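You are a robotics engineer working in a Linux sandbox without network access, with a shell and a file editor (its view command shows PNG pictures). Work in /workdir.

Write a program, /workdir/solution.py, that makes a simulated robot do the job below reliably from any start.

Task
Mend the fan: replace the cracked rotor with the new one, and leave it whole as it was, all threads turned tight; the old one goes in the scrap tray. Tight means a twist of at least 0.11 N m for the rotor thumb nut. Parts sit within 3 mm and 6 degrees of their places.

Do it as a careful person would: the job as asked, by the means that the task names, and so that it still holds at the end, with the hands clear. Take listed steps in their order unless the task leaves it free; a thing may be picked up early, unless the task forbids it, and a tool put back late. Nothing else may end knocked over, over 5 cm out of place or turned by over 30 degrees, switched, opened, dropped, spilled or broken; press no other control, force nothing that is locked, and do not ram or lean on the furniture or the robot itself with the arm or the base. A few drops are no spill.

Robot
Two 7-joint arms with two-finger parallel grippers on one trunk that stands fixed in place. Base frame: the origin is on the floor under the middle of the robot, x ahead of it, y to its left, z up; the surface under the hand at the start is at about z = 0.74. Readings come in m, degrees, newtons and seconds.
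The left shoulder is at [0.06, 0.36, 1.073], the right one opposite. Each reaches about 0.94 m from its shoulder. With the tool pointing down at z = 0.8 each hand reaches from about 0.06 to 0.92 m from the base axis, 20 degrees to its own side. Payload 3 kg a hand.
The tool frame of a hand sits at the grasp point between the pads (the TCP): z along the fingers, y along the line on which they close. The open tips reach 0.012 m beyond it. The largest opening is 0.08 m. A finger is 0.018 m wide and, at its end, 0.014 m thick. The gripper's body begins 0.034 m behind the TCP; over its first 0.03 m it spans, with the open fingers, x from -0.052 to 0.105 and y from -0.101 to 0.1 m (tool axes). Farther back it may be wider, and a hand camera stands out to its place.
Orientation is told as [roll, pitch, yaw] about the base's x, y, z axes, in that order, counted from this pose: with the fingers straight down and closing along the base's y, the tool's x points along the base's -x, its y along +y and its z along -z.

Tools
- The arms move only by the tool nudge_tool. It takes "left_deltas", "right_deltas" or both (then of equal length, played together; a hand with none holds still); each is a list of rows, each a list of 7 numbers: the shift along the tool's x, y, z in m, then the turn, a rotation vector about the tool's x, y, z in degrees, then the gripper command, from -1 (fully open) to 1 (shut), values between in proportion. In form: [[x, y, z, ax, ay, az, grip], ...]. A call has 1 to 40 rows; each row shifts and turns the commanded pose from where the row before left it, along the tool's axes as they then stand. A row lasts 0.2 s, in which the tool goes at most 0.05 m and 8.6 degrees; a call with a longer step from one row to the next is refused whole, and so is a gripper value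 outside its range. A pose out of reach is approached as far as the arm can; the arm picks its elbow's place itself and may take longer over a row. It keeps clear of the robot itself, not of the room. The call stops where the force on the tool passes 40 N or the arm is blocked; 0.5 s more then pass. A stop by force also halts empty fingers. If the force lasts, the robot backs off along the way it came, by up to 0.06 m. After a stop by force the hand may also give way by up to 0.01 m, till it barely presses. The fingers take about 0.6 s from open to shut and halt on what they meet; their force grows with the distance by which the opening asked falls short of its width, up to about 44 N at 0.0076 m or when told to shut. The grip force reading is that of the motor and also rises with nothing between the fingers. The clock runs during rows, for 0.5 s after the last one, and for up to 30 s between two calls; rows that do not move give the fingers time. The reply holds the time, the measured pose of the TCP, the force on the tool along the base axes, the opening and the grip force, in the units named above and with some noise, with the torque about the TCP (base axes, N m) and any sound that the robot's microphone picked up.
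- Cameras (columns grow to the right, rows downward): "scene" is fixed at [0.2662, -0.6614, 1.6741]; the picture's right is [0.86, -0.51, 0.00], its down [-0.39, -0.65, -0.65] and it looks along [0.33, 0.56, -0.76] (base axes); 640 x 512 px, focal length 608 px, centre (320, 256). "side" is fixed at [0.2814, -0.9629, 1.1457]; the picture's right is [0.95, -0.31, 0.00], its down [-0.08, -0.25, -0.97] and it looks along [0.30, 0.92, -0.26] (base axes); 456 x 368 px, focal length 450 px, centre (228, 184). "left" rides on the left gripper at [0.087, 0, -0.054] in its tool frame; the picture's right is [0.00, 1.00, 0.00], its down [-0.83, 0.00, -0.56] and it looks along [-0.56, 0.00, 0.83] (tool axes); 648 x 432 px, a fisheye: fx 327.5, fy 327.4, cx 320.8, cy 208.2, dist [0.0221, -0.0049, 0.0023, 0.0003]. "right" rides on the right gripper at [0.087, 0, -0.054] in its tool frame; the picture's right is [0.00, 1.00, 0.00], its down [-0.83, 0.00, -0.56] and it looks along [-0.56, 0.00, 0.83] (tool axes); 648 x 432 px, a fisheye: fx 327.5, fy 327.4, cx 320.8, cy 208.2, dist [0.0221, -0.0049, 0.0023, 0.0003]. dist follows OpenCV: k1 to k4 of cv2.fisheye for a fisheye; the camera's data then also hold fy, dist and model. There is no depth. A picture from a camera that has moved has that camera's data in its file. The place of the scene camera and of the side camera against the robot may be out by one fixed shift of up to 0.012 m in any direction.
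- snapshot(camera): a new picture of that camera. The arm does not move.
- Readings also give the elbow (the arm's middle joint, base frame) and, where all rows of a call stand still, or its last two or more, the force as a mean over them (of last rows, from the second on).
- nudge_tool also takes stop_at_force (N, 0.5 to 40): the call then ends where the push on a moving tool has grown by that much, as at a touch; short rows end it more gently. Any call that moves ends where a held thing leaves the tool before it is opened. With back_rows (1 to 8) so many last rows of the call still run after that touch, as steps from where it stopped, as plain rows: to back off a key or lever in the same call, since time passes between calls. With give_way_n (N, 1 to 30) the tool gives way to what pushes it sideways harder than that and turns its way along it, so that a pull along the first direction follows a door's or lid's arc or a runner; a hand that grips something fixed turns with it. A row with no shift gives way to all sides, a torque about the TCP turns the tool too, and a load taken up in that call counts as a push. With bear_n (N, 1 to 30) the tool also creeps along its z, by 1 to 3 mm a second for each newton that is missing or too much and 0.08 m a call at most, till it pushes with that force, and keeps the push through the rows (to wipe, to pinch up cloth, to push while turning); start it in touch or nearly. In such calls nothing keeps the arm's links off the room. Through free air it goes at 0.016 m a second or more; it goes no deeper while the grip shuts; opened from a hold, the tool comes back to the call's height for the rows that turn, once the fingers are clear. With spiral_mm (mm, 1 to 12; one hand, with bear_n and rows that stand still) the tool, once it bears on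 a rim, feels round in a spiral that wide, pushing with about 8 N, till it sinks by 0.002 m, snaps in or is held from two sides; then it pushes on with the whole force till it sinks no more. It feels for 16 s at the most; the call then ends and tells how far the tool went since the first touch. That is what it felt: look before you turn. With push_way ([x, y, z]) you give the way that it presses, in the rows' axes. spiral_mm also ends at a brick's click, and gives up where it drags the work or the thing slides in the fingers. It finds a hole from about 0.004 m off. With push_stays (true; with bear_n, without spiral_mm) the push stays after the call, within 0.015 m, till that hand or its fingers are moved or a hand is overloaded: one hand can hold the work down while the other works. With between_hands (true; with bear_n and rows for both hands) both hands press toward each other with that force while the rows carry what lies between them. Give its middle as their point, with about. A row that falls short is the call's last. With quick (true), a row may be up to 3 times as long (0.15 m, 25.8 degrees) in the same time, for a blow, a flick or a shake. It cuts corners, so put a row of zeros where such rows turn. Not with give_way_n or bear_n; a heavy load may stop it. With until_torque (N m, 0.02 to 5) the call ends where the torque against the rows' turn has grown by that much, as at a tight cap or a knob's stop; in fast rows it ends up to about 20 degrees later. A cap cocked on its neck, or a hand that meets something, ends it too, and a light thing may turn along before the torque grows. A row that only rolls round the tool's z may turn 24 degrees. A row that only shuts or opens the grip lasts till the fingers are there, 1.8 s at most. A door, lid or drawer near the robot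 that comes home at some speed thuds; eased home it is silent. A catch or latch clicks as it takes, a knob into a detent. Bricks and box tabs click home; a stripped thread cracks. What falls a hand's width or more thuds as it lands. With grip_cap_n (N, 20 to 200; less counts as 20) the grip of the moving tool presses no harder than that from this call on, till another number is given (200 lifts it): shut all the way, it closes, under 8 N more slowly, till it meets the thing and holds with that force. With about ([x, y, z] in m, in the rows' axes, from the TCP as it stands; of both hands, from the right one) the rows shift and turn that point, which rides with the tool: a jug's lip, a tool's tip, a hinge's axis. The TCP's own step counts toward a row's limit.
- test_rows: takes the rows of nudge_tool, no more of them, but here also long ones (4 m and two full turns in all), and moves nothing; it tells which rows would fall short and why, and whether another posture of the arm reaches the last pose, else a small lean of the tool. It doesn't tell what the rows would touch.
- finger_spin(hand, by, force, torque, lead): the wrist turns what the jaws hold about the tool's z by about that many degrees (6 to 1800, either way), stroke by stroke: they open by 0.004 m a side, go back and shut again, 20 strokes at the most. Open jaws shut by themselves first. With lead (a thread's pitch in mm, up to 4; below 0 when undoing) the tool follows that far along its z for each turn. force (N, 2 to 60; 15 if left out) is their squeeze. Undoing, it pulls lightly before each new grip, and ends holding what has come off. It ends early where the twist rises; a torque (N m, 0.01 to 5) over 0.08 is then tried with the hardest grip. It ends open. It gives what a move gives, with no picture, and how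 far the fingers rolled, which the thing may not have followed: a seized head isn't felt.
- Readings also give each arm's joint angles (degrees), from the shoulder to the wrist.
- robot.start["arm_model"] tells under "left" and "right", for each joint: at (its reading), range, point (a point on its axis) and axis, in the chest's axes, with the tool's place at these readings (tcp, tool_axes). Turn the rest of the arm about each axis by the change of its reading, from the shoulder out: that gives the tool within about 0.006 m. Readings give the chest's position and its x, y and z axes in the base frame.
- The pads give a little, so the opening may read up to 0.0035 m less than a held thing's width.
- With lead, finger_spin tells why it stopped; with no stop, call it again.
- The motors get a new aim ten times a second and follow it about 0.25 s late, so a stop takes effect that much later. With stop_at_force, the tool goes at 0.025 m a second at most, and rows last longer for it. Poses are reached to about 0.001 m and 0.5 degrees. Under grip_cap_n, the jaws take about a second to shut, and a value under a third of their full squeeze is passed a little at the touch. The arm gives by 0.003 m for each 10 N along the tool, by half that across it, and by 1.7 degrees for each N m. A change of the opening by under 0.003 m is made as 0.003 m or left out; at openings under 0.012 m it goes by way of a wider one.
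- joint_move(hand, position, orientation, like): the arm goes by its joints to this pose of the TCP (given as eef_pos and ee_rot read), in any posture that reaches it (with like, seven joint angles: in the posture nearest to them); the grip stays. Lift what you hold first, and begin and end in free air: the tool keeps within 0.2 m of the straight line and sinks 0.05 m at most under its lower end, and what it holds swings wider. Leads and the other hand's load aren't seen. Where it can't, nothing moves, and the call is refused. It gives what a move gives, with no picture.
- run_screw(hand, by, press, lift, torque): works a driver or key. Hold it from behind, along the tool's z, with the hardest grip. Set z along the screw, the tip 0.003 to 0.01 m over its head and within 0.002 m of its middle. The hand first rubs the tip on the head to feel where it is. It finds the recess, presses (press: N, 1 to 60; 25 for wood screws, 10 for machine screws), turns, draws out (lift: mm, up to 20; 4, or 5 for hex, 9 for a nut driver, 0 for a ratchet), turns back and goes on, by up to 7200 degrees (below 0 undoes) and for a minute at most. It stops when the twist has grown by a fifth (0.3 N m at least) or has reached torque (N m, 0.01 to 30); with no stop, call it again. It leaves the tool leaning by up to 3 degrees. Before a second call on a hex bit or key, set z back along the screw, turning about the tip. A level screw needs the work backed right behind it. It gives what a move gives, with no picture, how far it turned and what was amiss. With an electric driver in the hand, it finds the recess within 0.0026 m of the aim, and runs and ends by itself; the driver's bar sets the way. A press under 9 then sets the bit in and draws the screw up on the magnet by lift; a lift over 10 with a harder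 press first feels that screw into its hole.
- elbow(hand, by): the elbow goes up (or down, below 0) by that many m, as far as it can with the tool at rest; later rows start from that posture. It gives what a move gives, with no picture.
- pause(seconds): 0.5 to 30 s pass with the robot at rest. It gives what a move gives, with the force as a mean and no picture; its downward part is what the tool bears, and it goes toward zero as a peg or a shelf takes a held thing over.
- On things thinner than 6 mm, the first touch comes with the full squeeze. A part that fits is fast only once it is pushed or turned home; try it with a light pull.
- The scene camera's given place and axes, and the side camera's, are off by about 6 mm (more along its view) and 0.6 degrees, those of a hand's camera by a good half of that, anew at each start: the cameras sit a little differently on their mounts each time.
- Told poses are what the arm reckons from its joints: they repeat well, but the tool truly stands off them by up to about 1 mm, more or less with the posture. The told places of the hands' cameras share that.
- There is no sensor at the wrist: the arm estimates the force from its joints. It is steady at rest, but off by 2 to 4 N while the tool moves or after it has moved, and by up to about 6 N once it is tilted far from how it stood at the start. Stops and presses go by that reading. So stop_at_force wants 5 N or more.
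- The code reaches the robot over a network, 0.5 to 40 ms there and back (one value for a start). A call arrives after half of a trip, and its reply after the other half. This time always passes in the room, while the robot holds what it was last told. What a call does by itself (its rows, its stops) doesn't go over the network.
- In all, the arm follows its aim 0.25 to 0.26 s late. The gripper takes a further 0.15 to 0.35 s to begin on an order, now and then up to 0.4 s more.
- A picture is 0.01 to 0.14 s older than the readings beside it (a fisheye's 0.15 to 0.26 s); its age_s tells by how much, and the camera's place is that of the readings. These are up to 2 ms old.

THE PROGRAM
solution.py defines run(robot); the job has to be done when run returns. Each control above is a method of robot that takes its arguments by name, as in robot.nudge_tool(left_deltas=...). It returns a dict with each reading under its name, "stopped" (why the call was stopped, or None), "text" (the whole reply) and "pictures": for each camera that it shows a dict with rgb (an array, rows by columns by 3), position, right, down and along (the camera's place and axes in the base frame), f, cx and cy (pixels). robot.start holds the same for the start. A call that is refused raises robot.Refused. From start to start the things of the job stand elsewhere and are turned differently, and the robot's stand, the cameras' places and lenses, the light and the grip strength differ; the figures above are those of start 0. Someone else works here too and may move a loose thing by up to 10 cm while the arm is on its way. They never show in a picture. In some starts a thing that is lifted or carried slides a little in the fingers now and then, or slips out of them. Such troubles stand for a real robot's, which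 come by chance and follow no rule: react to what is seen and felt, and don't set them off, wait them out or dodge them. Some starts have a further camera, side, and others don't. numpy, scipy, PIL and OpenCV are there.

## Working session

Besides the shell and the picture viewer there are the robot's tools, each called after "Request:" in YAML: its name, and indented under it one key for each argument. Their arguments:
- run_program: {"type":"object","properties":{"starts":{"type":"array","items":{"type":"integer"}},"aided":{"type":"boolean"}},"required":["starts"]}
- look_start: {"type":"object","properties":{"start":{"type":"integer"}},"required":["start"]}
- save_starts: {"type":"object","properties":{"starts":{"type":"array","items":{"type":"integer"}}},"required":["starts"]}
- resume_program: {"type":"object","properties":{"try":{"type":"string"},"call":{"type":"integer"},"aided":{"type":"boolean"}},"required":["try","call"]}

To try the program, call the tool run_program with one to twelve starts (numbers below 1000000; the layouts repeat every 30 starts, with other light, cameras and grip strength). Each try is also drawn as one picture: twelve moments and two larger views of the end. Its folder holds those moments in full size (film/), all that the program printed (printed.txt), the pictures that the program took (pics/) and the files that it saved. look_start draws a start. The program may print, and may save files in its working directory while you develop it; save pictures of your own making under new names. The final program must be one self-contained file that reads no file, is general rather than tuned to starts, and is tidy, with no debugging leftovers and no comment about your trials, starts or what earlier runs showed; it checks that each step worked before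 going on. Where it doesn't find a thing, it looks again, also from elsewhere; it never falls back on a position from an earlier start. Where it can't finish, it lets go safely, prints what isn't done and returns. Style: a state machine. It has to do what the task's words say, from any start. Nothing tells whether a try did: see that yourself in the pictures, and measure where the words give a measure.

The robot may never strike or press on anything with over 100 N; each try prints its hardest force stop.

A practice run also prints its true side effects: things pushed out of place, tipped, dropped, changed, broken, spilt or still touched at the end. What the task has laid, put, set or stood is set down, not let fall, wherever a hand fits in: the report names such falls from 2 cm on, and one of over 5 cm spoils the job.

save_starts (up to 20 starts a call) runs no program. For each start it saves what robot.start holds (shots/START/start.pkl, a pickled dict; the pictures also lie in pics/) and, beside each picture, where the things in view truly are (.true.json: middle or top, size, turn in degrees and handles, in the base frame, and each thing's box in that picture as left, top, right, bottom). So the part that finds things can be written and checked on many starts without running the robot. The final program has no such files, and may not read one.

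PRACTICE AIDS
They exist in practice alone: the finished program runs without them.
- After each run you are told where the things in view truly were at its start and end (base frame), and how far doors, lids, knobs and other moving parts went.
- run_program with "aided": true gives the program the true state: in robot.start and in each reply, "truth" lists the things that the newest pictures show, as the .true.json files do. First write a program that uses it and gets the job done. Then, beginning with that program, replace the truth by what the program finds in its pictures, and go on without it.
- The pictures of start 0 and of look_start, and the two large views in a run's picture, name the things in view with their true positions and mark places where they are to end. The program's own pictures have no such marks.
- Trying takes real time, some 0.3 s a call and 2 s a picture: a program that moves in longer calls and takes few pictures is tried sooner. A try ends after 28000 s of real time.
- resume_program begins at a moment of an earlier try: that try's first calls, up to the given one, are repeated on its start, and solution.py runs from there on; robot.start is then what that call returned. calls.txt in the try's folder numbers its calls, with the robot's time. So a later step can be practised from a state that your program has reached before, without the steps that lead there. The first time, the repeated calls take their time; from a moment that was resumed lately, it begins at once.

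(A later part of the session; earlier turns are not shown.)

```bash
cd /workdir; cat src/p2_parts.py | head -150
```

```text
# ---------------------------------------------------------------- the things of the job

PIN = 0.118  # from the fan's axis
RIM = TABLE + 0.143  # the level on which the guard lies, where the fan's own axes start
CAGE = RIM - 0.03  # the floor of the fan's open cage
SAFE = TABLE + 0.07  # nothing loose stands this high; below it the hands feel their way
TRAY_HALF, TRAY_FLOOR = 0.1, 0.004
PLAY = 0.022  # by which the open jaws are wider than a part


def in_cage(pose):
    return pose.p[2] > SAFE


@dataclass(eq=False)
class Part:
    """A thing of the job. Its own axes start in the middle of its foot."""

    name: str
    shape: list
    blocks: list  # upright cylinders that hold it: x, y, radius, low, high
    period: float = 0.0  # the turn after which it looks the same; 0 if it is round
    least: float = 0.35  # the share of its outline that must show
    grasp: float = 0.0  # height of the TCP over its foot
    width: float = 0.0  # opening of the jaws that hold it
    seat: Pose = None  # its place on the fan
    entry: float = 0.0  # height over the seat at which it meets the shaft or pin
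    seated: bool = True
    pose: Pose = None
    hand: object = None
    tried: list = field(default_factory=list)  # poses in which a hand has come for it since it was last held

    @property
    def radius(self):
        return max(math.hypot(x, y) + radius for x, y, radius, _, _ in self.blocks)

    @property
    def core(self):
        """Its radius without what sticks out."""
        return self.blocks[0][2]

    @property
    def middle(self):
        return np.array([0, 0, max(high for *_, high in self.blocks) / 2])

    @property
    def caged(self):
        """Whether it lies loose in the fan's cage, where there is little room."""
        return in_cage(self.pose) and not self.seated

    @property
    def opening(self):
        """Of the jaws that come round it."""
        return self.width + (0.013 if self.caged else PLAY)

    @property
    def handle(self):
        return np.array([0, 0, self.grasp - 0.01])

    def turned_toward(self, pose, yaw):
        """Of the poses that look the same as this one, that nearest to a yaw."""
        off = pose.yaw - yaw
        return pose * upright((0, 0), 0, (wrap(off, self.period) if self.period else 0) - off)

    def on_table(self, pose):
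        """The nearest pose in which it rests on the table: upright, on its side or on its head."""
        tilt = 90 * round(pose.tilt / 90)
        middle = [*pose.place(self.middle)[:2], TABLE + (self.width / 2 if tilt == 90 else self.middle[2])]
        tip = turn(pose.heading) @ turn(tilt - pose.tilt, "y") @ turn(-pose.heading)
        return Pose(middle, tip @ pose.R) * Pose(-self.middle)


KNOB = [drum("green", 0.0217, 0.0395, 0.0575, 0.001, 0.003, count=80)]
BLADE = np.array([[7.8, -17.4, 6.3], [16.6, -30.7, 7.3], [41.7, -56.2, 8.1], [41.5, -66.2, 6.7],
                  [29.3, -76.9, 4.3], [15.5, -80.9, 2.3], [0, -82.4, 0]]) / 1000


def tab(side, low, high):
    return Solid("pale", [[x, side * y, z] for x in (-0.012, 0.012) for y in (0.103, 0.13) for z in (low, high)], 70)


def make_fan():
    shape = [Hoop("pale", 0.1, -0.0025, 0.003), tab(1, -0.0045, 0), tab(-1, -0.0045, 0)]
    foot = [(0, 0, 0.076, -0.143, -0.133), (0, 0, 0.045, -0.143, -0.025), (0, 0, 0.011, -0.025, 0.024)]
    wall = [(x, y, 0.006, low, high) for radius, low, high in ((0.094, -0.03, -0.016), (0.101, -0.016, 0.001))
            for x, y, _ in circle(radius, count=64)]
    cage = [(0, 0, 0.09, -0.04, -0.033), *wall]
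    pins = [(0, PIN, 0.017, -0.005, 0.016), (0, -PIN, 0.017, -0.005, 0.016)]
    return Part("fan", shape, foot + cage + pins, period=180, least=0.15, seated=False)


def make_guard():
    shape = [Hoop("pale", 0.1, 0.0043, 0.003), tab(1, 0, 0.004), tab(-1, 0, 0.004)] + KNOB
    blocks = [(0, 0, 0.104, 0, 0.045), (0, 0, 0.022, 0, 0.058), (0, PIN, 0.017, 0, 0.004), (0, -PIN, 0.017, 0, 0.004)]
    return Part("guard", shape, blocks, period=180, least=0.25, grasp=0.059, width=0.042,
                seat=Pose([0, 0, 0]), entry=0.016)


def make_clip(hand):
    return Part(f"{hand.name} clip", [drum("red", 0.00873, 0, 0.02, 0.0024, 0.0011)], [(0, 0, 0.012, 0, 0.02)],
                grasp=0.016, width=0.017, seat=upright((0, hand.side * PIN), 0.004, -90 * hand.side), entry=0.012,
                hand=hand)


def make_nut():
    return Part("thumb nut", [drum("orange", 0.0142, 0, 0.0195, 0.003)], [(0, 0, 0.015, 0, 0.02)],
                grasp=0.016, width=0.027, seat=Pose([0, 0, 0.0115]), entry=0.0115)


def make_rotor(name, colour, seated):
    blade = [Sheet(colour, np.vstack([BLADE, BLADE[-2::-1] * [-1, 1, -1]]) + [0, 0, 0.012])]
    shape = [drum(colour, 0.0192, 0, 0.034)]
    for yaw in (0, 120, 240):
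        shape += placed(blade, upright((0, 0), 0, yaw))
    return Part(name, shape, [(0, 0, 0.083, 0, 0.021), (0, 0, 0.02, 0, 0.034)], period=120, least=0.2,
                grasp=0.0355, width=0.037, seat=Pose([0, 0, -0.023]), entry=0.046, seated=seated)


def make_tray():
    corners = np.array([[1, 1, 0], [-1, 1, 0], [-1, -1, 0], [1, -1, 0]])
    skin = [circle(0.0185, z) + corner * (half - 0.0185) for half, z in ((TRAY_HALF - 0.004, 0), (TRAY_HALF, 0.02))
            for corner in corners]
    wall = [(x, y, 0.006, 0, 0.022) for x, y, _ in spread(corners * (TRAY_HALF - 0.004), 48)]
    return Part("scrap tray", [Solid("grey", np.vstack(skin), 120)], wall + [(0, 0, TRAY_HALF, 0, 0)],
                period=90, least=0.15, seated=False)


# ---------------------------------------------------------------- finding things

GRAIN = 0.0025  # cell of the plan views in which things are looked for


def disc(radius):
    return cv2.getStructuringElement(cv2.MORPH_ELLIPSE, (2 * radius + 1, 2 * radius + 1))


def stencil(pieces, radius):
    """A filter that answers to the plan view of these pieces."""
    half = round(radius / GRAIN) + 8
    ink = np.zeros((2 * half + 1, 2 * half + 1), np.float32)
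    for piece in pieces:
        for loop, sign in piece.outline([0, 0, 10]):
            cv2.fillPoly(ink, [np.round(loop[:, 1::-1] / GRAIN + half).astype(np.int32)], float(sign > 0))
    halo = cv2.dilate(ink, disc(6)) - cv2.dilate(ink, disc(2))
    return ink / ink.sum() - halo / halo.sum()


def sightings(view, part, around, within):
    """Rough poses, the likeliest first, at which a picture may show a part standing about a pose."""
    span = np.arange(-within - part.radius, within + part.radius, GRAIN)
```

```bash
cd /workdir && ls runs/060_start137/pics | tail -12; ls runs/060_start137/film; ls shots | head -3; ls shots/$(ls shots | head -1) shots/$(ls shots | head -1)/pics; cat shots/$(ls shots | head -1)/pics/*scene.true.json | head -c 3500
```

```text
728_left.json
728_left.png
731_left.json
731_left.png
737_left.json
737_left.png
739_left.json
739_left.png
744_right.json
744_right.png
746_right.json
746_right.png
00_0s.png
01_23s.png
02_59s.png
03_86s.png
04_126s.png
05_165s.png
06_227s.png
07_450s.png
08_660s.png
09_860s.png
10_1116s.png
11_1201s.png
0
1
10
shots/0:
pics
start.pkl

shots/0/pics:
000_left.json
000_left.png
000_left.true.json
000_right.json
000_right.png
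000_right.true.json
000_scene.json
000_scene.png
000_scene.true.json
000_side.json
000_side.png
000_side.true.json
{"time_s": 0.0, "things": [{"name": "new rotor", "centre": [0.675, 0.338, 0.757], "size": [0.151, 0.162, 0.034], "yaw": -151.0, "tilt": 0, "foot_top_z": [0.74, 0.774], "box": [213, 137, 280, 182]}, {"name": "fan guard", "centre": [0.51, 0.05, 0.912], "size": [0.26, 0.208, 0.058], "yaw": -90.0, "tilt": 0, "foot_top_z": [0.883, 0.941], "box": [165, 180, 283, 281]}, {"name": "rotor thumb nut", "centre": [0.51, 0.05, 0.904], "size": [0.028, 0.028, 0.02], "yaw": -90.0, "tilt": 0, "foot_top_z": [0.894, 0.914], "box": [215, 218, 232, 230]}, {"name": "guard clip", "centre": [0.51, 0.168, 0.897], "size": [0.018, 0.018, 0.02], "yaw": -90.0, "tilt": 0, "foot_top_z": [0.887, 0.907], "box": [191, 176, 202, 190]}, {"name": "guard clip", "centre": [0.51, -0.068, 0.897], "size": [0.018, 0.018, 0.02], "yaw": -90.0, "tilt": 0, "foot_top_z": [0.887, 0.907], "box": [249, 261, 260, 276]}, {"name": "cracked rotor", "centre": [0.51, 0.043, 0.877], "size": [0.151, 0.162, 0.034], "yaw": -90.0, "tilt": 0, "foot_top_z": [0.86, 0.894], "box": [178, 199, 265, 269]}, {"name": "tfan scrap", "top": [0.465, -0.232, 0.744], "size": [0.194, 0.194], "yaw": -119.0}, {"name": "table fan", "centre": [0.51, 0.05, 0.823], "size": [0.26, 0.208, 0.166], "yaw": -90.0, "tilt": 0, "foot_top_z": [0.74, 0.906], "box": [167, 187, 283, 309]}]}
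```

```bash
cd /workdir && python - <<'E'
from PIL import Image
import glob
ims=[]
for s in (133,134,135,136,137,138,139,140,141,142,143,238):
    f=sorted(glob.glob(f'runs/060_start{s}/pics/*_left.png'), key=lambda p:int(p.split('/')[-1].split('_')[0]))[-1]
    ims.append(Image.open(f).convert('RGB').resize((432,288)))
W=Image.new('RGB',(432*4,288*3))
for i,im in enumerate(ims): W.paste(im,((i%4)*432,(i//4)*288))
W.save('dev/ends_060.png')
E
```

```text
(no output)
```

View /workdir/dev/ends_060.png

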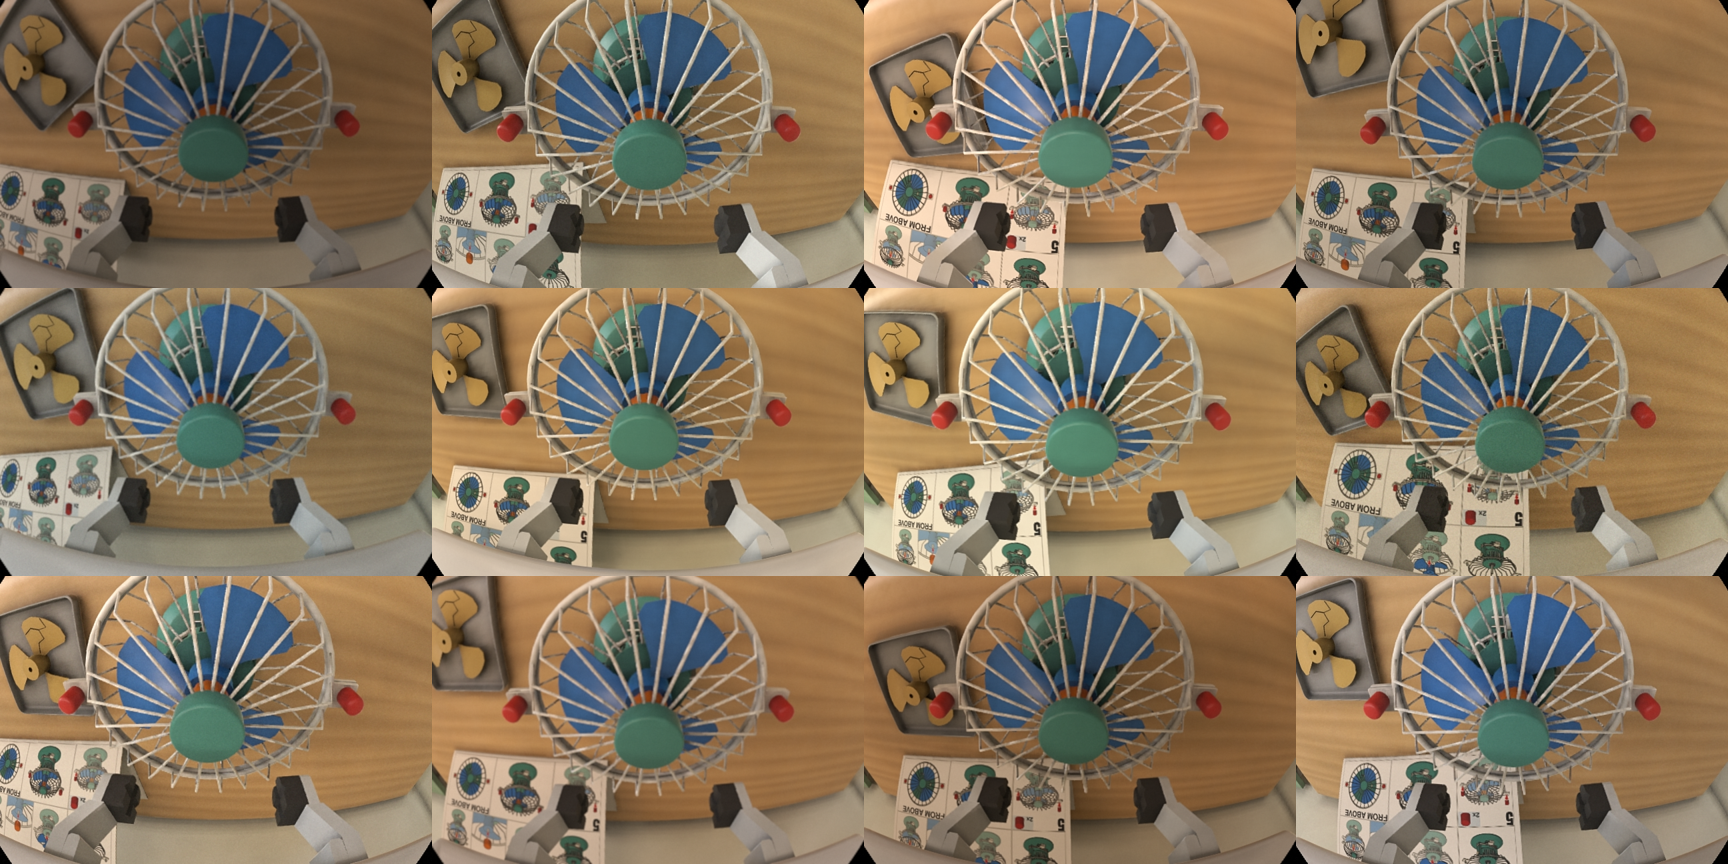

